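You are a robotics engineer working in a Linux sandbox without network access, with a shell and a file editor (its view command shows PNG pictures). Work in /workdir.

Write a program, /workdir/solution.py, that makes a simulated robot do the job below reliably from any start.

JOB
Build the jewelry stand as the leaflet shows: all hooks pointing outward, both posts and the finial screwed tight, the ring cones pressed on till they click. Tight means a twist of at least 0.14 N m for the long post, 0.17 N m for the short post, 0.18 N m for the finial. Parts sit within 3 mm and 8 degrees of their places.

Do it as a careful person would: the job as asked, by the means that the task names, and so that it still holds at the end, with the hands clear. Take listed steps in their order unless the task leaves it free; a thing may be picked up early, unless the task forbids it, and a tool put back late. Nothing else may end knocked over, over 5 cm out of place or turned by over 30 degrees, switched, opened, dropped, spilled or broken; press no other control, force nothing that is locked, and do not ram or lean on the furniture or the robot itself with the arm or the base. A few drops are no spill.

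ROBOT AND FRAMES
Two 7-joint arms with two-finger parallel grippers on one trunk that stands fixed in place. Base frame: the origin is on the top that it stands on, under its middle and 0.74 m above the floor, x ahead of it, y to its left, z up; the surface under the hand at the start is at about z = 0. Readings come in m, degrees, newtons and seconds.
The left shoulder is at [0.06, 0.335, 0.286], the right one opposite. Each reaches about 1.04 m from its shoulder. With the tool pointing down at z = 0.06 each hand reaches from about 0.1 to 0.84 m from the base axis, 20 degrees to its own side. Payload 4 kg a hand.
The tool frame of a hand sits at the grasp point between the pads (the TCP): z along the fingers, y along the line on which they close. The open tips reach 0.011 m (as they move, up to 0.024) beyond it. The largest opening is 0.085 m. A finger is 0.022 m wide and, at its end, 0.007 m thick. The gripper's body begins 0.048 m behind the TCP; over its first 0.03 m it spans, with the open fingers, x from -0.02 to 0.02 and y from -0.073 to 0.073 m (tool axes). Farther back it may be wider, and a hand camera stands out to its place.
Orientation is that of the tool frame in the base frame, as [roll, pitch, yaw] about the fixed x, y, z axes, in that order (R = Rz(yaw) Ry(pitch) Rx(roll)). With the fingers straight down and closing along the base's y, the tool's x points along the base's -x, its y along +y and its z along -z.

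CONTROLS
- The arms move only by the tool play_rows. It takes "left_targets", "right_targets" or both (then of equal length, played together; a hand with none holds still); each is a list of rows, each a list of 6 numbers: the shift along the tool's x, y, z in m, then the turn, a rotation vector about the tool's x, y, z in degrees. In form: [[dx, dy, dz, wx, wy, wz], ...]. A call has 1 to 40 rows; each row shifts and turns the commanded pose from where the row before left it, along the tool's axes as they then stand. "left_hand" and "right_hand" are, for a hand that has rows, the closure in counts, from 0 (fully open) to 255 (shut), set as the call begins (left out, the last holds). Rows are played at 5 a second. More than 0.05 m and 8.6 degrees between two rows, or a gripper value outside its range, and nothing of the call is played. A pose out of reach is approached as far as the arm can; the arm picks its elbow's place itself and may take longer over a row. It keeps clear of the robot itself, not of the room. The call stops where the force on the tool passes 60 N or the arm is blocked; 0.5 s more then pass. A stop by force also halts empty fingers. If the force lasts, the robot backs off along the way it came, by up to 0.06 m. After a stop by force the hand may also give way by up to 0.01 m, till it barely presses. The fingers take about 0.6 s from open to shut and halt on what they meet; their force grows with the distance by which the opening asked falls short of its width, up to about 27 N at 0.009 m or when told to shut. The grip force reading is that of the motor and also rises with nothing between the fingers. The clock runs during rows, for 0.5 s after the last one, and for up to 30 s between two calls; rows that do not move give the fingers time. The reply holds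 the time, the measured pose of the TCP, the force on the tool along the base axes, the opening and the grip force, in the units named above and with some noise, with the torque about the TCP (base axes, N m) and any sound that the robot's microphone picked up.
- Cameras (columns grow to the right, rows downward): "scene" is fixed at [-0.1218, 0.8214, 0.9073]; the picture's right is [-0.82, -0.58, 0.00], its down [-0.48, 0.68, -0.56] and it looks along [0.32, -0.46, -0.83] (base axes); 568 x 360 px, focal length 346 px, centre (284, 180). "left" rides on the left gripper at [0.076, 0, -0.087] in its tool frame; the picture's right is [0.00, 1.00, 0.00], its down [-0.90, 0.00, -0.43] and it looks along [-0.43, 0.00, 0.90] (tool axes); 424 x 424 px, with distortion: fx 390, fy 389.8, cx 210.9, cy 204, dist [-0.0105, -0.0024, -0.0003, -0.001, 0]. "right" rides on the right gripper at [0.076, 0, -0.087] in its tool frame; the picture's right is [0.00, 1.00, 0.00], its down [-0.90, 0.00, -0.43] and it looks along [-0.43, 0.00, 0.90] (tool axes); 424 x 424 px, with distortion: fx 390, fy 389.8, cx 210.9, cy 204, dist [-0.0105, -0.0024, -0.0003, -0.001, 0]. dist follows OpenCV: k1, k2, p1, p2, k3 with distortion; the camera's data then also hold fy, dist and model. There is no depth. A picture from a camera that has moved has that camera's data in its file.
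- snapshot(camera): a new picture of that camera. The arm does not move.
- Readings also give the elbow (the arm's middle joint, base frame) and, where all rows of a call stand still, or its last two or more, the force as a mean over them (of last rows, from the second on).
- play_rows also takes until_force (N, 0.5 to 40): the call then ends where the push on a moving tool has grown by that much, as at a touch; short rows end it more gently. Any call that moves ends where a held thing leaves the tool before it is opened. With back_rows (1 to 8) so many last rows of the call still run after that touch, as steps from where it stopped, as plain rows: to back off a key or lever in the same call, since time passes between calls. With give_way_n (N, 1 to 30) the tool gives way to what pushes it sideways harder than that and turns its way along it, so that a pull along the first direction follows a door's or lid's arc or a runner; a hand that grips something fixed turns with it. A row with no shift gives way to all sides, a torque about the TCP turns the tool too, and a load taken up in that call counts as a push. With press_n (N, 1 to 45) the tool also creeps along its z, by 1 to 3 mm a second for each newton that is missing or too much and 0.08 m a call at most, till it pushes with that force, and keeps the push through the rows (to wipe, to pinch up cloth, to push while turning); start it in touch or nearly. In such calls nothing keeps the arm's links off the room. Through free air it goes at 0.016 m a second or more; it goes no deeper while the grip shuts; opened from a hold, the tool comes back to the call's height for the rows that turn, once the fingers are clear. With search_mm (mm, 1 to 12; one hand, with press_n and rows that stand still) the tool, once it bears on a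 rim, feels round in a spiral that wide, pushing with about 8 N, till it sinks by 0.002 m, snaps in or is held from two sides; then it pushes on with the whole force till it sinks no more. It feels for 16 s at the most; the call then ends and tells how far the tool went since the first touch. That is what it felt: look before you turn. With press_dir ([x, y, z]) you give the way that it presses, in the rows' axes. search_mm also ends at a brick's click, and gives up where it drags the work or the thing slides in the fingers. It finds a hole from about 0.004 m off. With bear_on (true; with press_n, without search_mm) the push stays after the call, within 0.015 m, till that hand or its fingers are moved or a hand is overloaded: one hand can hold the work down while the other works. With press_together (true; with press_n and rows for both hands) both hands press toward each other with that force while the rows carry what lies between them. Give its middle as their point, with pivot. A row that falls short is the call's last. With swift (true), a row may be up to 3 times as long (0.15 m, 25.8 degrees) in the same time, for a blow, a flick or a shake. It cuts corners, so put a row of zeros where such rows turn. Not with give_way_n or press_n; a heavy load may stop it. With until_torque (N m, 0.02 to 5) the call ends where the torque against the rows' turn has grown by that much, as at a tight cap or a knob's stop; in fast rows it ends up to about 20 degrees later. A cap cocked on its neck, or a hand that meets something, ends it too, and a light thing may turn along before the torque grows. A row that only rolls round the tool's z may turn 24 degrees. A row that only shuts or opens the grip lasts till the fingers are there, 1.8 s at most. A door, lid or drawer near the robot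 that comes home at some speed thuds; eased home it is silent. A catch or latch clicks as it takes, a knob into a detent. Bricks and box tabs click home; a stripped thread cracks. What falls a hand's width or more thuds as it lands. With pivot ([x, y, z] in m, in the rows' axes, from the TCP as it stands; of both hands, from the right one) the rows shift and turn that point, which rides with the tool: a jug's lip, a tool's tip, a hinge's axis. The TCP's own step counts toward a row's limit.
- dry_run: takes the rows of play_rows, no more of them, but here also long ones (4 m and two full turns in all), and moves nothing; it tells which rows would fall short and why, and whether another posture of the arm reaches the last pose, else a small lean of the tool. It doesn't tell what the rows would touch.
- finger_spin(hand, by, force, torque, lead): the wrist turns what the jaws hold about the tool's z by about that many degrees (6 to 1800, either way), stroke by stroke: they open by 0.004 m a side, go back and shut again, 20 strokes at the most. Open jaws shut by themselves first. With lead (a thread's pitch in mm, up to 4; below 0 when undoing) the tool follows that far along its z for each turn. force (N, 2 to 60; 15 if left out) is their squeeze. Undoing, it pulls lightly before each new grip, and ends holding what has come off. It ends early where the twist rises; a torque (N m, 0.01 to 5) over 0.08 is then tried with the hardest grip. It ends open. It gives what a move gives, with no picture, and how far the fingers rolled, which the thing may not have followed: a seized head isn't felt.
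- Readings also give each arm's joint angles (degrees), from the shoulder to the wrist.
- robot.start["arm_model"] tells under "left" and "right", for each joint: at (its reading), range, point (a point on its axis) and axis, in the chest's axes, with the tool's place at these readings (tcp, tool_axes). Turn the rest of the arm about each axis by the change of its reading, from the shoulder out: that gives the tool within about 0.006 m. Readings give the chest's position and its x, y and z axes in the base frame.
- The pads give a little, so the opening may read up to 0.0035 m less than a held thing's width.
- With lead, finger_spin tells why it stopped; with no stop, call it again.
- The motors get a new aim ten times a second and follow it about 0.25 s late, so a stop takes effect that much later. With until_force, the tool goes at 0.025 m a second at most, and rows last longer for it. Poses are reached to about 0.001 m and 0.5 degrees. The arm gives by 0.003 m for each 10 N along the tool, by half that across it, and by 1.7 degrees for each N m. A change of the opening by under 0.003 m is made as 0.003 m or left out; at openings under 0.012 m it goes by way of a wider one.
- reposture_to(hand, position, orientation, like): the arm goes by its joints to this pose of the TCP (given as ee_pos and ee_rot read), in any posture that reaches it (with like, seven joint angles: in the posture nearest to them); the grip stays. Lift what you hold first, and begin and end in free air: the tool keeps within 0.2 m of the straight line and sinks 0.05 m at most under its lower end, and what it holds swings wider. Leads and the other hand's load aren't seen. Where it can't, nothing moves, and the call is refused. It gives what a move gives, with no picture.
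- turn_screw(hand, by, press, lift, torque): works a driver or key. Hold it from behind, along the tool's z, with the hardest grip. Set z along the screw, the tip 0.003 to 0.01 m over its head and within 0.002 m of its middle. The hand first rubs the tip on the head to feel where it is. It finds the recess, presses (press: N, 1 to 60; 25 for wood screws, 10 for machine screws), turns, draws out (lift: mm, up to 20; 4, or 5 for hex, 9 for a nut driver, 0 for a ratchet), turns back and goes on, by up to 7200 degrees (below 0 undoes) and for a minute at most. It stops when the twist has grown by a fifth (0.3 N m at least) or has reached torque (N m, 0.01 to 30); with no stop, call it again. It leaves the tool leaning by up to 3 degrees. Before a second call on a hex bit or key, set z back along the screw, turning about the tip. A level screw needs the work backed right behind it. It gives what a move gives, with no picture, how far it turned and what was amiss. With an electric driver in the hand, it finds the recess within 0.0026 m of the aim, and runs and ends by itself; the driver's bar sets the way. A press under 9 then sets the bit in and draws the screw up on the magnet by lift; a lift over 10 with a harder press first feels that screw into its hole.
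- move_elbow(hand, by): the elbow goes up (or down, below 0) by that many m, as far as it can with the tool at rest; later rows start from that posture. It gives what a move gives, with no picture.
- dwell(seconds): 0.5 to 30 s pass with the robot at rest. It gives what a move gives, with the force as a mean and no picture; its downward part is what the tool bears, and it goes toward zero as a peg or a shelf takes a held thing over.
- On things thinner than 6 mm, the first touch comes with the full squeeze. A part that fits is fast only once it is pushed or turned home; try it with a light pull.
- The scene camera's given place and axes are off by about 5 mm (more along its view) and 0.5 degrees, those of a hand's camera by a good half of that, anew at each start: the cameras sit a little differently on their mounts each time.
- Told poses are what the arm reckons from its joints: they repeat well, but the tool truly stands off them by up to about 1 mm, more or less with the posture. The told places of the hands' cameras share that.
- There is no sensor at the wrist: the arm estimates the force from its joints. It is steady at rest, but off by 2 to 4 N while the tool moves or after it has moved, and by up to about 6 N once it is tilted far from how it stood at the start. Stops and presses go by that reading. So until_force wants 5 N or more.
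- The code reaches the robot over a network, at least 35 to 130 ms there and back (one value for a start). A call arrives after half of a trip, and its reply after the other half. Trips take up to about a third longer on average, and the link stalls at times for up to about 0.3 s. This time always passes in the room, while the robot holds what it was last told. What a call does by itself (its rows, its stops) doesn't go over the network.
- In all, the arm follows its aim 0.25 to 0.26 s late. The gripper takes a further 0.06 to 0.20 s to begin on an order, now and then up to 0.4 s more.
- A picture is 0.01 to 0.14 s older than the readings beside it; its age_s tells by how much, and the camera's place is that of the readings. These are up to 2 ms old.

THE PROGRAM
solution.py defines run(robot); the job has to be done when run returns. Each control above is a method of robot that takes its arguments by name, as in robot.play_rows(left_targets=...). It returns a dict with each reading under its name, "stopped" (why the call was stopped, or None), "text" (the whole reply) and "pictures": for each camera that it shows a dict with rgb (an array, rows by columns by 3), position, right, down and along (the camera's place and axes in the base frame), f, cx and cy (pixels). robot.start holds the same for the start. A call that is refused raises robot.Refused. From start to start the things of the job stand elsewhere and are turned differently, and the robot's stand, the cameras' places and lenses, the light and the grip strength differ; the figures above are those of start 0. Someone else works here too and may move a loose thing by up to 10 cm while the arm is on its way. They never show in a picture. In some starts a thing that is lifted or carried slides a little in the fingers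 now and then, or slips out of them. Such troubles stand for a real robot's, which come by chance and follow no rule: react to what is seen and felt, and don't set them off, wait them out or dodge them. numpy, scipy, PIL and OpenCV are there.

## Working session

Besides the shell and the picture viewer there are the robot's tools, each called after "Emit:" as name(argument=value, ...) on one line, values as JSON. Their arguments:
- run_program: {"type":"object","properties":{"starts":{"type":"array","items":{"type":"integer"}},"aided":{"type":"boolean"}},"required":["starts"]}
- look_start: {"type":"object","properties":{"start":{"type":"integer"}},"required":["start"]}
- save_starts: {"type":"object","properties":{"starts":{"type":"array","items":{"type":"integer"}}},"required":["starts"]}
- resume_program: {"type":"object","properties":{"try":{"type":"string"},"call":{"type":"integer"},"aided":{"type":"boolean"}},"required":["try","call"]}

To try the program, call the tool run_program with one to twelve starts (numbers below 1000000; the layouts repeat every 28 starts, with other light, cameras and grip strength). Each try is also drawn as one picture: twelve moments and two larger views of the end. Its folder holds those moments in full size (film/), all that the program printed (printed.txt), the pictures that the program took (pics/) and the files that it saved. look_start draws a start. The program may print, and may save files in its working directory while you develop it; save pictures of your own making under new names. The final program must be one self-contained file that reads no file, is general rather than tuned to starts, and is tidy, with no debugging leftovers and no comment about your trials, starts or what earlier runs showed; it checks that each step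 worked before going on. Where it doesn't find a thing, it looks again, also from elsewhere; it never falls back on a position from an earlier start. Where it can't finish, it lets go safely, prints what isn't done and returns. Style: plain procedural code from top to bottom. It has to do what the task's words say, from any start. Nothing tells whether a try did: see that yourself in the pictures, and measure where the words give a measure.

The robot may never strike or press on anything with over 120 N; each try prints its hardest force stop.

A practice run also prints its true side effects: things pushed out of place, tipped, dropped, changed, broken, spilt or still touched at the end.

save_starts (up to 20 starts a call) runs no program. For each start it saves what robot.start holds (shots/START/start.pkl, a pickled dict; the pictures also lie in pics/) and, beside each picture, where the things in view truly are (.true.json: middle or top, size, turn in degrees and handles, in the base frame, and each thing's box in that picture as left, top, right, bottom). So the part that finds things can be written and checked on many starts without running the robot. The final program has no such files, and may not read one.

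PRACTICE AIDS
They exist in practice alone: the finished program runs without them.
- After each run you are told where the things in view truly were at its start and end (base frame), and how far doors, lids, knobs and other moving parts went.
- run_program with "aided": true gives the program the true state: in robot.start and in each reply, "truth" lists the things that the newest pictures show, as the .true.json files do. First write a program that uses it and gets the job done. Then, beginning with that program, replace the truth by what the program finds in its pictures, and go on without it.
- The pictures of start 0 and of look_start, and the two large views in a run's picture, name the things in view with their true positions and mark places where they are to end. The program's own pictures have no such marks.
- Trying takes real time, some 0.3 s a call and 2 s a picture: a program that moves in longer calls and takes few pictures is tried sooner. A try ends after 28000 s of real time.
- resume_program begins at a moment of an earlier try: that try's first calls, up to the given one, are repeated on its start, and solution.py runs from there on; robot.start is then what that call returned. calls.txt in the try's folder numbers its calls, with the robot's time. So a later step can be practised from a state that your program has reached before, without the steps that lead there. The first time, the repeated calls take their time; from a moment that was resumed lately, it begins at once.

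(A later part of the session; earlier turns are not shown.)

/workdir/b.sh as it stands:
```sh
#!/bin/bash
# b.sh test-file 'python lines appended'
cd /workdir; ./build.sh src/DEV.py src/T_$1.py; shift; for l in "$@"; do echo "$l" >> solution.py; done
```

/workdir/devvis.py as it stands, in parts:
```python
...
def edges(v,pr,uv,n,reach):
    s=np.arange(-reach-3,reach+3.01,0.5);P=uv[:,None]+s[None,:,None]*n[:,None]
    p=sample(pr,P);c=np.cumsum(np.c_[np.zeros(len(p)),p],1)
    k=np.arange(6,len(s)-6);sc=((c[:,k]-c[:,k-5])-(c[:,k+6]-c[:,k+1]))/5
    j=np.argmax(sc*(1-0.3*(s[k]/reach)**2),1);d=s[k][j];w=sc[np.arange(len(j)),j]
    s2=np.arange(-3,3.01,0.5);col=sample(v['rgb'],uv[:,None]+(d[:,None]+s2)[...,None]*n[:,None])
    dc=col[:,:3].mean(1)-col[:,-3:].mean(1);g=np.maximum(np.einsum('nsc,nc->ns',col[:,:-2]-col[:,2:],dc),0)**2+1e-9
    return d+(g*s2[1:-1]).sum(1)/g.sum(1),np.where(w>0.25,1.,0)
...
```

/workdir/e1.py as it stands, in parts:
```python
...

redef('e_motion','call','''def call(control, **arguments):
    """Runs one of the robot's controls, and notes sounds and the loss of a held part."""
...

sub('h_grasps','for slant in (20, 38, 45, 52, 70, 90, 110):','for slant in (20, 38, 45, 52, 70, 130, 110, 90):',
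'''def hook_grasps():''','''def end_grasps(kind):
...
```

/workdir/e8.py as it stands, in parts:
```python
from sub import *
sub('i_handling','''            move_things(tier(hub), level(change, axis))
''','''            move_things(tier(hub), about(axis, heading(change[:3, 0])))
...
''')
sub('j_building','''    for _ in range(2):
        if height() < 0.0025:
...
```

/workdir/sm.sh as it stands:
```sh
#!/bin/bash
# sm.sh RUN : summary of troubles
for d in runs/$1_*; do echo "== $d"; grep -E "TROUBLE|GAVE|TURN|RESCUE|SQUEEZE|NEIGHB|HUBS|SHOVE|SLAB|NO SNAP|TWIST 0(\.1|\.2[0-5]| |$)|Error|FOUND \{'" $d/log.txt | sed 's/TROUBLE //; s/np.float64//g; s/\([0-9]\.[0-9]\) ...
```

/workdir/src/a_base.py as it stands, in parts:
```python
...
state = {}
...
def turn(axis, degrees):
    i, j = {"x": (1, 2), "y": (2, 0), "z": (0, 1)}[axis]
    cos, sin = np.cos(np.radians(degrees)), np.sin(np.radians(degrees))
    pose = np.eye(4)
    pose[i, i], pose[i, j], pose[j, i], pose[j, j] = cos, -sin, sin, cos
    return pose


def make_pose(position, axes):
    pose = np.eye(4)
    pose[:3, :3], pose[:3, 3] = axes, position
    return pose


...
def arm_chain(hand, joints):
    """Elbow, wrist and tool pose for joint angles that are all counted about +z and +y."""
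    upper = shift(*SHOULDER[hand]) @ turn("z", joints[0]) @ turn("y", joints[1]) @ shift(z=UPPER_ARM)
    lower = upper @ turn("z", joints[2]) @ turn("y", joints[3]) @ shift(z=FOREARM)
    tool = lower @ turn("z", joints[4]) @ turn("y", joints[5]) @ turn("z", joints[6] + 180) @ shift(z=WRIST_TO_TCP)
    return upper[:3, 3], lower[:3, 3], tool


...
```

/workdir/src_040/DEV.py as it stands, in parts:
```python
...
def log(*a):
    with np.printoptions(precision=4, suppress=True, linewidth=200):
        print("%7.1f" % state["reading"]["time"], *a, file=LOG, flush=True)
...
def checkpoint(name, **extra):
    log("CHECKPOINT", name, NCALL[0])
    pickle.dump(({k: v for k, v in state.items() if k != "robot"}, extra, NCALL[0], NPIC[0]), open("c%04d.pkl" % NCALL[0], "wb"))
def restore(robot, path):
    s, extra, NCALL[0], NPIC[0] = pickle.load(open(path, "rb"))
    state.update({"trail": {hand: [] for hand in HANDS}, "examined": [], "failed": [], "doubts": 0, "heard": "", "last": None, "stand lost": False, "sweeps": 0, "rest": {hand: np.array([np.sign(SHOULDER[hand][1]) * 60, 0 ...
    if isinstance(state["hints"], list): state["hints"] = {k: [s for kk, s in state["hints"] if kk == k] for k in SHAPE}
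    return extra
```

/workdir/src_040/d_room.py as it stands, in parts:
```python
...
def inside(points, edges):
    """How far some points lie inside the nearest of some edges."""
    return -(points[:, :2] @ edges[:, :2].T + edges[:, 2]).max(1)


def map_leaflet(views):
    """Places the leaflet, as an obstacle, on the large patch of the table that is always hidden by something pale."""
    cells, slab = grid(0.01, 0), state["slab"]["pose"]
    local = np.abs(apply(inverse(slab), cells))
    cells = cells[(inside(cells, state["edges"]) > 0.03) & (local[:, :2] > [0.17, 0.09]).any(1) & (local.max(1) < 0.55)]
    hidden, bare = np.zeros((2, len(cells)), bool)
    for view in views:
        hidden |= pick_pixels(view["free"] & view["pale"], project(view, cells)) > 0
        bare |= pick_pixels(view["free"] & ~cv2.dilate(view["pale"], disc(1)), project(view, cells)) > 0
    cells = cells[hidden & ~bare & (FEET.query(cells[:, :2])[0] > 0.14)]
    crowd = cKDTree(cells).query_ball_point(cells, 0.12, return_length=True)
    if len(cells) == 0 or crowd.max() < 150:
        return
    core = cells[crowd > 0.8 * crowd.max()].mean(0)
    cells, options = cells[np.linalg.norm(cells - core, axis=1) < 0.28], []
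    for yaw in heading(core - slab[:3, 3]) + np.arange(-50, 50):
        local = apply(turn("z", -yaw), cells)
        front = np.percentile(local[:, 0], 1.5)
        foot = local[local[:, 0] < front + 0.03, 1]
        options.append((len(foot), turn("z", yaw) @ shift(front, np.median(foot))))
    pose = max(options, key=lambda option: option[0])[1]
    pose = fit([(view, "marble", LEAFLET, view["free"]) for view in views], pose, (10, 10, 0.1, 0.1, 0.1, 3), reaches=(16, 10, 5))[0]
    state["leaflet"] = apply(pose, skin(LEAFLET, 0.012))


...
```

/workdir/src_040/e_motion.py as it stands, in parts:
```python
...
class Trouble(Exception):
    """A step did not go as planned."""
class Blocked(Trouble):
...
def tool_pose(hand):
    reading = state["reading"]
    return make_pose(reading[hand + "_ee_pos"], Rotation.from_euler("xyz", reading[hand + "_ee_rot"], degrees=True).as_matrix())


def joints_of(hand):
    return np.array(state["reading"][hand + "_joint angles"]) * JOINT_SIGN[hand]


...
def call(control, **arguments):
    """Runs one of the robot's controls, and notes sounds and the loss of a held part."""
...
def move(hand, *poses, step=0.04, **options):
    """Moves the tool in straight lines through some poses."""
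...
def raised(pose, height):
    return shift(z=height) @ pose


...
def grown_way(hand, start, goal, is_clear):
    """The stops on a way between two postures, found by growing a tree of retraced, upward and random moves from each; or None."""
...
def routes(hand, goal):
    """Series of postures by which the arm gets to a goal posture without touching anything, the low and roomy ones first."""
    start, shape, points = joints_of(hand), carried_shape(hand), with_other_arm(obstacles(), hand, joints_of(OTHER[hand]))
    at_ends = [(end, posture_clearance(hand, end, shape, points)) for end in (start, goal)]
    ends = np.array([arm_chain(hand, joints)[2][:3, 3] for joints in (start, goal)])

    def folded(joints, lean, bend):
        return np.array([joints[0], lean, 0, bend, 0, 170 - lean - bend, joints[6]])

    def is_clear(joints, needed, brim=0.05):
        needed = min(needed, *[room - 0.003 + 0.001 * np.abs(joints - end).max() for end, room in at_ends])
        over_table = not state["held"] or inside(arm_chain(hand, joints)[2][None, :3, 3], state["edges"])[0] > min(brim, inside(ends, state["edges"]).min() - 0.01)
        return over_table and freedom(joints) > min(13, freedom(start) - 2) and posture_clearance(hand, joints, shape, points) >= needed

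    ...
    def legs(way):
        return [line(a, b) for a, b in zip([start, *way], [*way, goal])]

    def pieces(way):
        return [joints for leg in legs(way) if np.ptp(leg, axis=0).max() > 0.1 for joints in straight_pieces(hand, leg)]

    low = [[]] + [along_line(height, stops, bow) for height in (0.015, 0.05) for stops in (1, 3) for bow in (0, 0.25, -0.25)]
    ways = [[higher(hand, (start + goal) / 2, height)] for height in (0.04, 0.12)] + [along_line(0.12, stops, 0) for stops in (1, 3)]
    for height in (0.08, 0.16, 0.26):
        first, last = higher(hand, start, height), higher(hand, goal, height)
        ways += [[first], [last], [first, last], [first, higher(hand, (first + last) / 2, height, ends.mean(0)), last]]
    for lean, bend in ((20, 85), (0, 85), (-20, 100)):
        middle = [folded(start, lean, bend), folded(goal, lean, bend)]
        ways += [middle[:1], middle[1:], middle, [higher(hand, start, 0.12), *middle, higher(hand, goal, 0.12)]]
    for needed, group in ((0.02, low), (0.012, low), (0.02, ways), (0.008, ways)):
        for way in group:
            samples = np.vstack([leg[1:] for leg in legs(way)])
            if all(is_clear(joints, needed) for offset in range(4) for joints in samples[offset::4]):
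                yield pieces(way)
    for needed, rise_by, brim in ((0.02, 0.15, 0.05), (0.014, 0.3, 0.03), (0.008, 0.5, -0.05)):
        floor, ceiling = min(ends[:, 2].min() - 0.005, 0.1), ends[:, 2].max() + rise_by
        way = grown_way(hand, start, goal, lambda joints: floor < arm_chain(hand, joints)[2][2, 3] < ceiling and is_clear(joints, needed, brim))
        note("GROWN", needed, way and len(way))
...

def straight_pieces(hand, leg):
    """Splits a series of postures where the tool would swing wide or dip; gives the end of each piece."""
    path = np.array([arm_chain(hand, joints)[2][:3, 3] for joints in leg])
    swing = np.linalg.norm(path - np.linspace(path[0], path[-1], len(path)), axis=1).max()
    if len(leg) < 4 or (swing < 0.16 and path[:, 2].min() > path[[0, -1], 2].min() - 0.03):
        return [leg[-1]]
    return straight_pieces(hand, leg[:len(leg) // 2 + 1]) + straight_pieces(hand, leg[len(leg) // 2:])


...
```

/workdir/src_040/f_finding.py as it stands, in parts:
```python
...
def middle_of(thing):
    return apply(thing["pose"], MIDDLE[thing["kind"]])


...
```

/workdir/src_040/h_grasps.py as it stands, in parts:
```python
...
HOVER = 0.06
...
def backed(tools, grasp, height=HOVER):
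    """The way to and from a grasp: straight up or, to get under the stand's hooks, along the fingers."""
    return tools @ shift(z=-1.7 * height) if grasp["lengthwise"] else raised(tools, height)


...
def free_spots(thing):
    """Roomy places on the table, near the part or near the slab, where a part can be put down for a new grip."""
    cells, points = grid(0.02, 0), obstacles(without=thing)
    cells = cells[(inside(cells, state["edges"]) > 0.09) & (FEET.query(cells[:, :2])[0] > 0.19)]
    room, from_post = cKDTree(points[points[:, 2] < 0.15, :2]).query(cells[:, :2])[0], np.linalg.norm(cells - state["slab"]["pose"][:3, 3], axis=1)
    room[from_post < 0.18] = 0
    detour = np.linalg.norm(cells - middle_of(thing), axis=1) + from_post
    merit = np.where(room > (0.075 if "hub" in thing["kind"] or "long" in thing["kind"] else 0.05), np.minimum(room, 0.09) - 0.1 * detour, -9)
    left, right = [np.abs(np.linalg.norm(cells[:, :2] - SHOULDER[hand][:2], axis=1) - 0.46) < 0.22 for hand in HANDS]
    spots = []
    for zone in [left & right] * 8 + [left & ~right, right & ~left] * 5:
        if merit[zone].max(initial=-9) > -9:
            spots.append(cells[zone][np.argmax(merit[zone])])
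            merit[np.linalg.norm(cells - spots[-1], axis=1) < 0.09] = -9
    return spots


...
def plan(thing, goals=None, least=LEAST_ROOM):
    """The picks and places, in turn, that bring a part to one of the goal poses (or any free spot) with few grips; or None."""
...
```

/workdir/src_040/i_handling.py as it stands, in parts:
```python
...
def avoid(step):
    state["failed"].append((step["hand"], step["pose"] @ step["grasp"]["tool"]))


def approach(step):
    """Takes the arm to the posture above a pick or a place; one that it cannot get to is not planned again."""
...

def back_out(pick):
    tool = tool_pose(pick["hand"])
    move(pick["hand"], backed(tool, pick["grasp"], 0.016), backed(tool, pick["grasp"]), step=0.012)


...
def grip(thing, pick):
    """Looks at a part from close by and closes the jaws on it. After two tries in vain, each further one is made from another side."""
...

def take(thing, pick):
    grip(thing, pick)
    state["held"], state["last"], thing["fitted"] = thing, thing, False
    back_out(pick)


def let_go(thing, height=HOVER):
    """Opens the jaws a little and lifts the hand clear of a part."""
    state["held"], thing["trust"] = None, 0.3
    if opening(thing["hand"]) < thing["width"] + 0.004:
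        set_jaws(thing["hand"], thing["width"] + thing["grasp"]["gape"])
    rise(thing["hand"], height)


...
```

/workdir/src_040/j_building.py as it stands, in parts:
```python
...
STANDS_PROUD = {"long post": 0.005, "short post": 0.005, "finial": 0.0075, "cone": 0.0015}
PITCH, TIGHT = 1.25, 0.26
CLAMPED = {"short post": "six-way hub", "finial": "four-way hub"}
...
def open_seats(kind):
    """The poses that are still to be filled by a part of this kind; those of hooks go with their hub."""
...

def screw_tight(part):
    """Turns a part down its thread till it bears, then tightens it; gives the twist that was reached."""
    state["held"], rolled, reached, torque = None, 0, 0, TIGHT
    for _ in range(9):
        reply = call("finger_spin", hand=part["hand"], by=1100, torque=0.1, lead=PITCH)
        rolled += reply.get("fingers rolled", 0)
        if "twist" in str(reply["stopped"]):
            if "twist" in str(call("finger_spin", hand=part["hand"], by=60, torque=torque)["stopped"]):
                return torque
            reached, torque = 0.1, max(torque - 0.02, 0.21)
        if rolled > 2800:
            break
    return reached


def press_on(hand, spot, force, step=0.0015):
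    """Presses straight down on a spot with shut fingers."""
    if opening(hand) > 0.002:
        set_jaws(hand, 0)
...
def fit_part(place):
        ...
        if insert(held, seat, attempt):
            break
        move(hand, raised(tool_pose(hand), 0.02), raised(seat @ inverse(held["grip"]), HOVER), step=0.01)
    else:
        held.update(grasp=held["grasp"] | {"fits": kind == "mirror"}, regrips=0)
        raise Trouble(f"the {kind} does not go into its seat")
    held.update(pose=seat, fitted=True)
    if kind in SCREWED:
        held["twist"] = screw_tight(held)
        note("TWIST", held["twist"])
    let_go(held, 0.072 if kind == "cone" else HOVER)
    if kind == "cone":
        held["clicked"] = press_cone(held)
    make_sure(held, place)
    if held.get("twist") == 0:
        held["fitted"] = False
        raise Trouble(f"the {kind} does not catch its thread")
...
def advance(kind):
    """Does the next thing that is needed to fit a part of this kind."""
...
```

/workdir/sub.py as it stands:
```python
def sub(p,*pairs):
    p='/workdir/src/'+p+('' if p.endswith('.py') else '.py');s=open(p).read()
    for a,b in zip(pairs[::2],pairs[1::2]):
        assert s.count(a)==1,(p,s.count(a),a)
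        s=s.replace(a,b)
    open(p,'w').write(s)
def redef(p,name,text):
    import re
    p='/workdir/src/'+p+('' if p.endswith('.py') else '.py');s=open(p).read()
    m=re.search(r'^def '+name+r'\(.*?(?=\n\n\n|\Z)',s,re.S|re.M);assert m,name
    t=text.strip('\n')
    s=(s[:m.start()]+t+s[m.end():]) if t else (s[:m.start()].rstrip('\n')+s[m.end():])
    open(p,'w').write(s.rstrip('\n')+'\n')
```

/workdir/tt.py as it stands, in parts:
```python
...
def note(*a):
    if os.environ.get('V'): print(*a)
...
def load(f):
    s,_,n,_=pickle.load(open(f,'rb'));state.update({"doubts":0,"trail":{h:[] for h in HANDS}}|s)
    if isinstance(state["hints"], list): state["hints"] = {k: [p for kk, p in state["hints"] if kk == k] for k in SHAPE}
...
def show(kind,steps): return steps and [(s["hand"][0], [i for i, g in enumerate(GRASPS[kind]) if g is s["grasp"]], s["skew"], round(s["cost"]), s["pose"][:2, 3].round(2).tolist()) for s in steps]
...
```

```bash
cd /workdir && python - <<'E'
from sub import *
sub('d_room','''def map_leaflet(views):''','''def leeway(points):
    """How far inside the table's edges a part would stay if it fell from some points and bounced."""
    return inside(points, state["edges"]) - 0.5 * points[:, 2]


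def map_leaflet(views):''')
sub('e_motion',
'''without touching anything, the low and roomy ones first."""''','''without touching anything.

    The low and roomy ones come first, and those that keep a held part well away from the table's edges."""''',
'def is_clear(joints, needed, brim=0.05):','def is_clear(joints, needed, brim):',
'''inside(arm_chain(hand, joints)[2][None, :3, 3], state["edges"])[0] > min(brim, inside(ends, state["edges"]).min() - 0.01)''',
'''leeway(arm_chain(hand, joints)[2][None, :3, 3])[0] > min(brim, leeway(ends).min() - 0.02)''')
s=open('src/e_motion.py').read()
a=s.index('    for needed, group in ((0.02, low)'); b=s.index('\n\ndef straight_pieces')
s=s[:a]+'''    for brim, least in [(0.12, 0.014), (0.02, 0.014), (-0.1, 0.008)] * bool(state["held"]) + [(-1, 0.008)]:
        for needed, group in ((0.02, low), (0.012, low), (0.02, ways), (least, ways)):
            for way in group:
                samples = np.vstack([leg[1:] for leg in legs(way)])
                if all(is_clear(joints, needed, brim) for offset in range(4) for joints in samples[offset::4]):
                    yield pieces(way)
        for needed, rise_by in ((0.02, 0.15), (0.014, 0.3), (least, 0.5)):
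            floor, ceiling = min(ends[:, 2].min() - 0.005, 0.1), ends[:, 2].max() + rise_by
            way = grown_way(hand, start, goal, lambda joints: floor < arm_chain(hand, joints)[2][2, 3] < ceiling and is_clear(joints, needed, brim))
            note("GROWN", brim, needed, way and len(way))
            if way is not None:
                yield pieces(way)
'''+s[b:]
open('src/e_motion.py','w').write(s)
sub('h_grasps','''    detour = np.linalg.norm(cells - middle_of(thing), axis=1) + from_post
''','''    detour = np.linalg.norm(cells - middle_of(thing), axis=1) + from_post + 4 * np.maximum(0.22 - leeway(cells), 0)
''')
redef('j_building','screw_tight','''
def screw_tight(part, place):
    """Turns a part down its thread till it bears, then tightens it; gives the twist that was reached.

    Where the wrist runs out of room for its strokes, the arm is set back into its first posture."""
    hand, axes = part["hand"], tool_pose(part["hand"])[:3, :3]
    state["held"], rolled, reached, torque = None, 0, 0, TIGHT
    for _ in range(16):
        reply = call("finger_spin", hand=hand, by=540, torque=0.1, lead=PITCH)
        rolled += reply.get("fingers rolled", 0)
        if "twist" in str(reply["stopped"]):
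            if "twist" in str(call("finger_spin", hand=hand, by=60, torque=torque)["stopped"]):
                return torque
            reached, torque = 0.1, max(torque - 0.02, 0.21)
        if rolled > 2800:
            break
        if state["reading"].get("fingers rolled", 0) <= 100 * state["reading"].get("strokes", 0):
            note("TROUBLE wrist", joints_of(hand))
            tool = make_pose(tool_pose(hand)[:3, 3], axes)
            let_go(part)
            approach(place)
            move(hand, raised(tool, HOVER), tool, step=0.005, until_force=10)
    return reached
''')
sub('j_building','screw_tight(held)','screw_tight(held, place)')
redef('i_handling','back_out','''
def back_out(pick, **options):
    tool = tool_pose(pick["hand"])
    return move(pick["hand"], backed(tool, pick["grasp"], 0.016), backed(tool, pick["grasp"]), step=0.012, **options)
''')
redef('i_handling','take','''
def take(thing, pick):
    """Grips a part and lifts it, unless it is fast to something."""
    grip(thing, pick)
    state["held"], state["last"], thing["fitted"], tool = thing, thing, False, tool_pose(pick["hand"])
    if back_out(pick, until_force=14)["stopped"]:
        move(pick["hand"], tool, step=0.003)
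        let_go(thing)
        avoid(pick)
        raise Trouble(f"the {thing['kind']} does not come free")
''')
E
cat > t76.py <<'E'
exec(open('tt.py').read())
os.environ['V']='1'
for run,c in (('041_start1143',411),('041_start1146',673)):
    load(f'runs/{run}/c{c:04d}.pkl'); H=state['held']; h=H['hand']
    steps=plan(H,open_seats(H['kind'])); print(show(H['kind'],steps)[:2])
    t=time.time(); w=next(routes(h,steps[1]['joints']),[]); P=np.array([arm_chain(h,j)[2][:3,3] for j in w]); print(P.round(2).tolist(),leeway(P).round(2),round(time.time()-t))
E
python t76.py; grep -h "stopped in row" runs/04*/log.txt | grep -v "FORCE" | sed 's/.*stopped in row [0-9]* //' | cut -c1-90 | sort | uniq -c | sort -rn | head -5; grep CHECKPOINT runs/041_start1144/log.txt | awk '$1>555 && $1<580'
```

```text
[('l', [], 0, 0, [0.26, -0.17]), ('l', [], 0, 32, [0.44, 0.03])]
GROWN 0.12 0.02 3
[[0.21, -0.11, 0.23], [0.28, -0.02, 0.21], [0.53, 0.07, 0.19], [0.44, 0.02, 0.09]] [0.17 0.25 0.15 0.3 ] 0
[('r', [], 0, 0, [0.4, 0.3]), ('r', [], 0, 23, [0.51, 0.24])]
[[0.5, 0.23, 0.09]] [0.22] 0
     29 (left hand): it sank and bears again, or is held from two sides; the commanded pose is now
     27 (right hand): it sank and bears again, or is held from two sides; the commanded pose is no
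  565.1 CHECKPOINT long post 266
  575.0 CHECKPOINT long post 272
  577.2 CHECKPOINT seat 274
```

```bash
cd /workdir && ./b.sh a 'RESUME="/workdir/runs/041_start1144/c0272.pkl"' && python -c "import solution"
```

```text
2280 solution.py
```

Emit:
resume_program(try="041_start1144", call=272, aided=true)

```text
start 1144: the program ran to its end; ended at 2791 s after 676 calls; force stops 0; side effects: none; picture: runs/042_start1144/film.png
truly, at the start (base frame, m): marble slab middle [0.29, -0.35, 0.016], turned -90.0 degrees; earring dish middle [0.45, 0.056, 0.013], turned 162.0 degrees; two-sided mirror middle [0.369, -0.134, 0.041], turned -109.0 degrees; six-way hub middle [0.448, -0.662, 0.013], turned 72.0 degrees; long hook middle [0.28, -0.596, 0.005], turned -64.0 degrees; long hook middle [0.265, -0.704, 0.007], turned -65.0 degrees; long hook middle [0.091, -0.781, 0.007], turned -151.0 degrees; long hook middle [0.082, -0.491, 0.007], turned 168.0 degrees; long hook middle [0.381, -0.792, 0.007], turned -123.0 degrees; long hook middle [0.035, -0.653, 0.007], turned 174.0 degrees; four-way hub middle [0.08, -0.154, 0.013], turned -26.0 degrees; short hook middle [0.364, -0.05, 0.007], turned 23.0 degrees; short hook middle [0.103, -0.055, 0.007], turned 178.0 degrees; ring cone middle [0.421, -0.261, 0.008], turned 38.0 degrees; ring cone middle [0.165, -0.411, 0.008], turned 107.0 degrees; ring cone middle [0.132, -0.65, 0.008], turned 89.0 degrees
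truly, at the end (base frame, m): marble slab middle [0.278, -0.357, 0.016], turned -90.0 degrees; earring dish middle [0.25, -0.25, 0.031], turned 131.0 degrees; two-sided mirror middle [0.321, -0.258, 0.059], turned -90.0 degrees; six-way hub middle [0.278, -0.358, 0.101], turned 72.0 degrees; long hook middle [0.322, -0.406, 0.108], turned -48.0 degrees; long hook middle [0.212, -0.372, 0.106], turned -168.0 degrees; long hook middle [0.343, -0.344, 0.106], turned 12.0 degrees; long hook middle [0.298, -0.295, 0.108], turned 72.0 degrees; long hook middle [0.259, -0.421, 0.108], turned -106.0 degrees; long hook middle [0.233, -0.308, 0.106], turned 133.0 degrees; four-way hub middle [0.278, -0.358, 0.167], turned -90.0 degrees; short hook middle [0.277, -0.413, 0.174], turned -92.0 degrees; short hook middle [0.222, -0.357, 0.174], turned 180.0 degrees; short hook middle [0.333, -0.358, 0.174], turned 0.0 degrees; short hook middle [0.277, -0.302, 0.174], turned 92.0 degrees; ring cone middle [0.318, -0.447, 0.047], turned -124.0 degrees
[] 2791 2715
```

```bash
cd /workdir && W=1300 ./sm.sh 042; grep -E " finger |wrist" runs/042_start1144/log.txt | sed "s/{.*}//; s/the twist at the wrist rose to the torque asked for/TW/; s/fingers rolled//; s/finger r//" | cut -c1-120 | head -32
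```

```text
== runs/042_start1144
701 wrist [  37.4   87.5 -130.3  144.8   54.9  110.4    0.7] | 738 wrist [  7.2  13.8 -18.9 144.9  10.9  21.3  71.3] | 800 wrist [ 22.6  10.7 -36.8 143.3  13.6  28.7 108.8] | 835 wrist [  8.4   9.1 -19.3 143.9   6.8  26.6  65.1] | 865 wrist [  7.4   9.  -17.7 143.6   5.6  26.8  64.7] | 896 wrist [  5.9   8.6 -16.1 143.5   5.1  27.1  68.2] | 928 wrist [  7.9   8.5 -18.3 143.5   5.9  27.5  64.7] | 959 wrist [  6.8   8.6 -17.  143.3   5.7  27.7  67.2] | 990 wrist [  5.3   8.5 -14.8 143.4   4.9  27.4  66.3] | 1021 wrist [  6.5   8.8 -16.1 142.8   4.8  28.3  69.9] | 1052 wrist [  9.1   8.7 -18.3 143.3   4.9  27.6  78.7] | 1085 wrist [  8.3   8.5 -17.7 143.5   5.6  27.5  69.2] | 1116 wrist [  8.8   8.3 -17.5 143.4   4.6  27.6  71.6] | 1148 wrist [  7.4   8.  -16.  143.4   4.5  27.7  68.8] | 1179 wrist [  6.2   8.2 -15.  143.    4.6  28.3  69.8] | 1191 TWIST 0.1 | 1194 stand does not look as expected | 1198 SLAB [-0.0 -0.006   0.0] [0.0 0.0] | 1579 TURN 1.5 | 1905 short hook sits badly in fingers | 2043 there was no way to fit a short hook | 2059 short hook is not where it was | 2228 there was no way to fit a short hook | 2228 left arm finds no clear way | 2336 a short hook was missing | 2346 there was no way to fit a short hook | 2456 TURN 8.4 | 2786 HUBS [(17.8), (-0.1)] | 

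  642.1   #279   [0.2883, -0.3567, 0.0923] F [0.5, -1.0, -0.2] w 0.0579  [': 540.0', 'strokes: 5']
  681.0   #280   [0.2885, -0.3577, 0.0908] F [0.4, -0.3, 0.3] w 0.0381  [': 273.0', 'strokes: 4', 'stopped: TW']
  701.2   #281   [0.2883, -0.3578, 0.0911] F [1.0, -1.4, -0.3] w 0.0381  [': 60.0', 'strokes: 2']
  701.2 TROUBLE wrist [  37.4   87.5 -130.3  144.8   54.9  110.4    0.7]
  731.8   #286   [0.2875, -0.3591, 0.0924] F [0.3, -0.6, 0.2] w 0.0378  [': 19.0', 'strokes: 2', 'stopped: TW']
  738.8   #287   [0.2796, -0.3648, 0.0933] F [1.0, -0.7, 0.3] w 0.0378  [': 60.0', 'strokes: 1']
  738.8 TROUBLE wrist [  7.2  13.8 -18.9 144.9  10.9  21.3  71.3]
  793.8   #294   [0.2768, -0.3627, 0.1128] F [-0.2, -0.8, -1.2] w 0.0141  [': 459.0', 'strokes: 5', 'stopped: TW']
  800.1   #295   [0.2764, -0.3628, 0.1127] F [0.7, -0.5, 0.1] w 0.0141  [': 60.0', 'strokes: 1']
  800.1 TROUBLE wrist [ 22.6  10.7 -36.8 143.3  13.6  28.7 108.8]
  827.9   #303   [0.2762, -0.3625, 0.1129] F [1.0, -0.5, 0.5] w 0.0141  [': 2.0', 'strokes: 2', 'stopped: TW']
  835.2   #304   [0.2764, -0.3612, 0.1129] F [0.6, -0.9, 0.1] w 0.0141  [': 60.0', 'strokes: 1']
  835.2 TROUBLE wrist [  8.4   9.1 -19.3 143.9   6.8  26.6  65.1]
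  858.5   #310   [0.276, -0.3624, 0.1127] F [0.0, -0.5, -0.1] w 0.0141  [': 2.0', 'strokes: 2', 'stopped: TW']
  865.5   #311   [0.2764, -0.3609, 0.1138] F [0.0, 0.1, -0.3] w 0.0141  [': 60.0', 'strokes: 1']
  865.5 TROUBLE wrist [  7.4   9.  -17.7 143.6   5.6  26.8  64.7]
  889.6   #317   [0.2766, -0.362, 0.114] F [0.4, -0.4, -0.6] w 0.0141  [': 2.0', 'strokes: 2', 'stopped: TW']
  896.8   #318   [0.2764, -0.3611, 0.115] F [-0.2, -1.1, 0.3] w 0.0141  [': 60.0', 'strokes: 1']
  896.8 TROUBLE wrist [  5.9   8.6 -16.1 143.5   5.1  27.1  68.2]
  920.6   #324   [0.2764, -0.3614, 0.1149] F [0.9, -1.0, -0.1] w 0.0141  [': 2.0', 'strokes: 2', 'stopped: TW']
  928.3   #325   [0.2763, -0.3597, 0.1159] F [0.9, -1.4, -0.1] w 0.0141  [': 60.0', 'strokes: 1']
  928.3 TROUBLE wrist [  7.9   8.5 -18.3 143.5   5.9  27.5  64.7]
  952.2   #331   [0.2765, -0.3605, 0.1148] F [0.5, -1.1, 0.0] w 0.0141  [': 2.0', 'strokes: 2', 'stopped: TW']
  959.2   #332   [0.2766, -0.3596, 0.1157] F [0.7, -2.1, -0.5] w 0.0141  [': 60.0', 'strokes: 1']
  959.2 TROUBLE wrist [  6.8   8.6 -17.  143.3   5.7  27.7  67.2]
  983.0   #338   [0.2763, -0.3597, 0.1156] F [-0.2, -1.0, 0.1] w 0.0141  [': 2.0', 'strokes: 2', 'stopped: TW']
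  990.5   #339   [0.2766, -0.3579, 0.1156] F [0.0, -0.7, -0.9] w 0.0141  [': 60.0', 'strokes: 1']
  990.5 TROUBLE wrist [  5.3   8.5 -14.8 143.4   4.9  27.4  66.3]
 1013.7   #345   [0.2768, -0.359, 0.1162] F [1.1, 0.0, 0.7] w 0.0141  [': 2.0', 'strokes: 2', 'stopped: TW']
 1021.4   #346   [0.2771, -0.3588, 0.1162] F [-0.4, -0.7, -0.2] w 0.0141  [': 60.0', 'strokes: 1']
 1021.4 TROUBLE wrist [  6.5   8.8 -16.1 142.8   4.8  28.3  69.9]
 1046.4   #352   [0.2773, -0.359, 0.1156] F [1.3, -1.2, -0.3] w 0.0141  [': 13.0', 'strokes: 2', 'stopped: TW']
```

```bash
cd /workdir && python - <<'E'
from sub import *
redef('j_building','screw_tight','''
def screw_tight(part):
    """Turns a part down its thread till it bears, then tightens it; gives the twist that was reached.

    The strokes are short, as long ones swing the elbow round and pull the tool off the part's axis."""
    hand, tool = part["hand"], tool_pose(part["hand"])
    state["held"], rolled, reached, torque = None, 0, 0, TIGHT
    for stroke in [STROKE / 2] + [STROKE] * 30:
        reply = call("finger_spin", hand=hand, by=stroke, torque=0.1, lead=PITCH)
        rolled += reply.get("fingers rolled", 0)
        if "twist" in str(reply["stopped"]):
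            if "twist" in str(call("finger_spin", hand=hand, by=60, torque=torque)["stopped"]):
                return torque
            reached, torque = 0.1, max(torque - 0.02, 0.21)
        move(hand, raised(tool, -PITCH / 1000 * rolled / 360) @ turn("z", -STROKE / 2))
        note("joints", joints_of(hand))
    return reached
''')
sub('j_building','screw_tight(held, place)','screw_tight(held)','PITCH, TIGHT = 1.25, 0.26','PITCH, STROKE, TIGHT = 1.25, 100, 0.26')
E
cat > src/T_s.py <<'E'
RESUME = None
def run(robot):
    restore(robot, RESUME)
    try:
        advance("long post")
    except Exception:
        log(traceback.format_exc())
    checkpoint("end")
E
./b.sh s 'RESUME="/workdir/runs/041_start1144/c0272.pkl"' && python -c "import solution"
```

```text
2256 solution.py
```

Emit:
resume_program(try="041_start1144", call=272, aided=true)

```text
start 1144: the program ran to its end; ended at 769 s after 38 calls; force stops 0; side effects: none; picture: runs/043_start1144/film.png
truly, at the start (base frame, m): marble slab middle [0.29, -0.35, 0.016], turned -90.0 degrees; earring dish middle [0.45, 0.056, 0.013], turned 162.0 degrees; two-sided mirror middle [0.369, -0.134, 0.041], turned -109.0 degrees; six-way hub middle [0.448, -0.662, 0.013], turned 72.0 degrees; long hook middle [0.28, -0.596, 0.005], turned -64.0 degrees; long hook middle [0.265, -0.704, 0.007], turned -65.0 degrees; long hook middle [0.091, -0.781, 0.007], turned -151.0 degrees; long hook middle [0.082, -0.491, 0.007], turned 168.0 degrees; long hook middle [0.381, -0.792, 0.007], turned -123.0 degrees; long hook middle [0.035, -0.653, 0.007], turned 174.0 degrees; four-way hub middle [0.08, -0.154, 0.013], turned -26.0 degrees; short hook middle [0.364, -0.05, 0.007], turned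 23.0 degrees; short hook middle [0.103, -0.055, 0.007], turned 178.0 degrees; ring cone middle [0.421, -0.261, 0.008], turned 38.0 degrees; ring cone middle [0.165, -0.411, 0.008], turned 107.0 degrees; ring cone middle [0.132, -0.65, 0.008], turned 89.0 degrees
truly, at the end (base frame, m): marble slab middle [0.29, -0.35, 0.016], turned -90.0 degrees; earring dish middle [0.262, -0.242, 0.031], turned 132.0 degrees; two-sided mirror middle [0.336, -0.25, 0.059], turned -90.0 degrees; six-way hub middle [0.448, -0.662, 0.013], turned 72.0 degrees; long hook middle [0.28, -0.596, 0.005], turned -64.0 degrees; long hook middle [0.265, -0.704, 0.007], turned -65.0 degrees; long hook middle [0.091, -0.781, 0.007], turned -151.0 degrees; long hook middle [0.082, -0.491, 0.007], turned 168.0 degrees; long hook middle [0.381, -0.792, 0.007], turned -123.0 degrees; long hook middle [0.035, -0.653, 0.007], turned 174.0 degrees; four-way hub middle [0.08, -0.154, 0.013], turned -26.0 degrees; short hook middle [0.364, -0.05, 0.007], turned 23.0 degrees; short hook middle [0.103, -0.055, 0.007], turned 178.0 degrees; ring cone middle [0.33, -0.44, 0.047], turned -124.0 degrees; ring cone middle [0.25, -0.44, 0.047], turned 65.0 degrees; ring cone middle [0.29, -0.475, 0.047], turned -30.0 degrees
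```

```bash
cd /workdir && grep -E " finger |joints|TWIST|Error|stand|sits" runs/043_start1144/log.txt | sed "s/{.*}//; s/the twist at the wrist rose to the torque asked for/TW/; s/fingers rolled//; s/finger r//; s/  */ /g" | cut -c1-110 | head -44
```

```text
 577.7 stand 0.8838 [-0.0002 -0.0005 0. ] -0.0282
 589.0 #278 [0.2911, -0.3498, 0.0919] F [0.8, -1.0, 1.1] w 0.0381 [': 50.0', 'strokes: 1']
 592.6 joints [-17.9 15.5 13.9 141.8 -7.6 23. -37.9]
 600.0 #280 [0.2907, -0.3497, 0.0939] F [0.9, -0.5, 0.6] w 0.0381 [': 100.0', 'strokes: 2']
 603.6 joints [-17.1 15.8 13.4 142. -8. 22.6 -37.1]
 611.4 #282 [0.2902, -0.3502, 0.0918] F [0.7, -0.9, 0.9] w 0.0381 [': 100.0', 'strokes: 2']
 615.0 joints [-17.4 15.8 13.4 142. -7.5 22.5 -37.7]
 622.7 #284 [0.2908, -0.3495, 0.0921] F [0.9, -1.2, 0.5] w 0.0381 [': 100.0', 'strokes: 2']
 626.3 joints [-17.3 16.1 13.3 141.7 -7.4 22.9 -38.1]
 634.0 #286 [0.2903, -0.3505, 0.0917] F [0.2, -0.3, 0.1] w 0.0381 [': 100.0', 'strokes: 2']
 637.6 joints [-17. 16.1 12.9 141.7 -7.5 23. -37.6]
 645.3 #288 [0.2898, -0.3498, 0.0922] F [0.9, -1.1, 0.2] w 0.0381 [': 100.0', 'strokes: 2']
 648.9 joints [-16.3 16.4 12.7 141.9 -8.2 22.3 -36.7]
 656.5 #290 [0.2904, -0.3505, 0.0897] F [0.7, -1.0, 0.0] w 0.0381 [': 100.0', 'strokes: 2']
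 660.1 joints [-18.1 16. 13.4 142.1 -6.6 22.2 -39.1]
 667.8 #292 [0.2903, -0.3505, 0.0914] F [0.3, -0.7, 0.5] w 0.0381 [': 100.0', 'strokes: 2']
 671.4 joints [-17.2 16.2 13. 142.3 -7.4 21.7 -37.8]
 679.2 #294 [0.2905, -0.3499, 0.0896] F [0.6, -0.5, 1.0] w 0.0381 [': 100.0', 'strokes: 2']
 682.8 joints [-17.6 16.4 13.3 142.3 -7.4 21.5 -38.4]
 690.7 #296 [0.2905, -0.3499, 0.0888] F [0.4, -1.0, 0.4] w 0.0381 [': 100.0', 'strokes: 2']
 694.3 joints [-17. 16. 12.8 142.2 -7.3 22. -38.2]
 702.0 #298 [0.2899, -0.3501, 0.0915] F [0.7, -1.0, 0.3] w 0.0381 [': 100.0', 'strokes: 2']
 705.6 joints [-15.8 16.3 12.2 142. -7.9 22.2 -37. ]
 713.3 #300 [0.2903, -0.3503, 0.0896] F [0.0, -0.2, 0.1] w 0.0381 [': 100.0', 'strokes: 2']
 716.9 joints [-17.5 16.4 13. 142.2 -7.2 21.8 -38.3]
 724.4 #302 [0.2899, -0.3491, 0.089] F [1.2, -0.8, 0.9] w 0.0381 [': 100.0', 'strokes: 2']
 728.0 joints [-16.8 16.5 12.5 142.2 -7.8 21.6 -37.3]
 735.5 #304 [0.2903, -0.3492, 0.0893] F [1.5, -1.2, -0.3] w 0.0381 [': 100.0', 'strokes: 2']
 739.1 joints [-17.4 16.7 13. 142.4 -8. 21.2 -37.9]
 753.0 #306 [0.29, -0.3499, 0.0878] F [0.8, -1.6, 1.0] w 0.0378 [': 67.0', 'strokes: 3', 'stopped: TW']
 765.3 #307 [0.2897, -0.3494, 0.0877] F [0.5, -0.9, -0.3] w 0.0381 [': 2.0', 'strokes: 2', 'stopped: TW']
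 765.3 TWIST 0.26
 768.5 stand 0.8092 [0.0002 0.0002 0. ] -0.1239
 768.5 sits long post 0.949 stuck 0.9359 [-0.0004 0.0004 -0.0004] 0.7441
```

```bash
cd /workdir && ls && cat b.sh && cat sm.sh && cat lg.sh && wc -l src/*.py && ./b.sh a && head -c 600 solution.py
```

```text
__pycache__
b.sh
base0.py
build.sh
devvis.py
dv.py
e1.py
e2.py
e3.py
e4.py
e5.py
e6.py
e7.py
e8.py
final.py
lg.sh
log.txt
mont.py
pics
pv.py
runs
shots
sm.sh
solution.py
src
src_025
src_026
src_028
src_031
src_039
src_040
start0
sub.py
t1.py
t10.py
t11.py
t12.py
t13.py
t14.py
t15.py
t16.py
t17.py
t18.py
t19.py
t2.py
t20.py
t21.py
t22.py
t23.py
t24.py
t25.py
t26.py
t27.py
t28.py
t29.py
t3.py
t30.py
t31.py
t4.py
t40.py
t41.py
t42.py
t43.py
t44.py
t45.py
t4b.py
t5.py
t50.py
t51.py
t52.py
t53.py
t54.py
t55.py
t56.py
t57.py
t58.py
t59.py
t6.py
t60.py
t61.py
t62.py
t63.py
t64.py
t65.py
t7.py
t70.py
t71.py
t72.py
t73.py
t74.py
t75.py
t76.py
t8.py
t9.py
tmp
tr.py
truth.py
tt.py
#!/bin/bash
# b.sh test-file 'python lines appended'
cd /workdir; ./build.sh src/DEV.py src/T_$1.py; shift; for l in "$@"; do echo "$l" >> solution.py; done
#!/bin/bash
# sm.sh RUN : summary of troubles
for d in runs/$1_*; do echo "== $d"; grep -E "TROUBLE|GAVE|TURN|RESCUE|SQUEEZE|NEIGHB|HUBS|SHOVE|SLAB|NO SNAP|TWIST 0(\.1|\.2[0-5]| |$)|Error|FOUND \{'" $d/log.txt | sed 's/TROUBLE //; s/np.float64//g; s/\([0-9]\.[0-9]\)[0-9]\{3,\}/\1/g; s/^ *\([0-9]*\)\.[0-9]/\1/; s/the //g' | cut -c1-90 | awk '{k=$2 $3 $4 $5 $6 $7; if(k!=p)printf "%s | ",$0; p=k}' | cut -c1-${W:-900}; echo; done
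#!/bin/bash
# lg.sh RUN t0 t1 [all]
awk -v a=$2 -v b=$3 '$1+0>=a && $1+0<=b' runs/$1/log.txt | if [ -z "$4" ]; then grep -vE "^ *[0-9.]+   #[0-9]+ (play|repo)|CHECKPOINT seat| at \[| gripped | stand | hub [0-9]"; else cat; fi | cut -c1-${W:-190}
    53 src/DEV.py
    62 src/DEVOLD_motion.py
    26 src/T_a.py
    20 src/T_b.py
    14 src/T_m.py
     8 src/T_s.py
    17 src/T_survey.py
   106 src/a_base.py
   130 src/b_shapes.py
   212 src/c_pictures.py
   139 src/d_room.py
   246 src/e_motion.py
   182 src/f_finding.py
   174 src/g_survey.py
   260 src/h_grasps.py
   269 src/i_handling.py
   418 src/j_building.py
    59 src/k_run.py
  2395 total
2274 solution.py
"""Builds the jewelry stand.

The hand cameras survey the table. Each part is then picked up in the leaflet's order, stood up by way of the
table where need be, measured in the fingers, lowered into its seat, made fast, and checked by eye.
"""

from contextlib import suppress
from itertools import islice, takewhile

import cv2
import numpy as np
from scipy.spatial import ConvexHull, cKDTree
from scipy.spatial.transform import Rotation

HANDS = ("left", "right")
OTHER = {"left": "right", "right": "left"}
SHOULDER = {"left": np.array([0.06, 0.33, 0.286]), "right": np.array([0.06, -0.33, 0.286])}
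```

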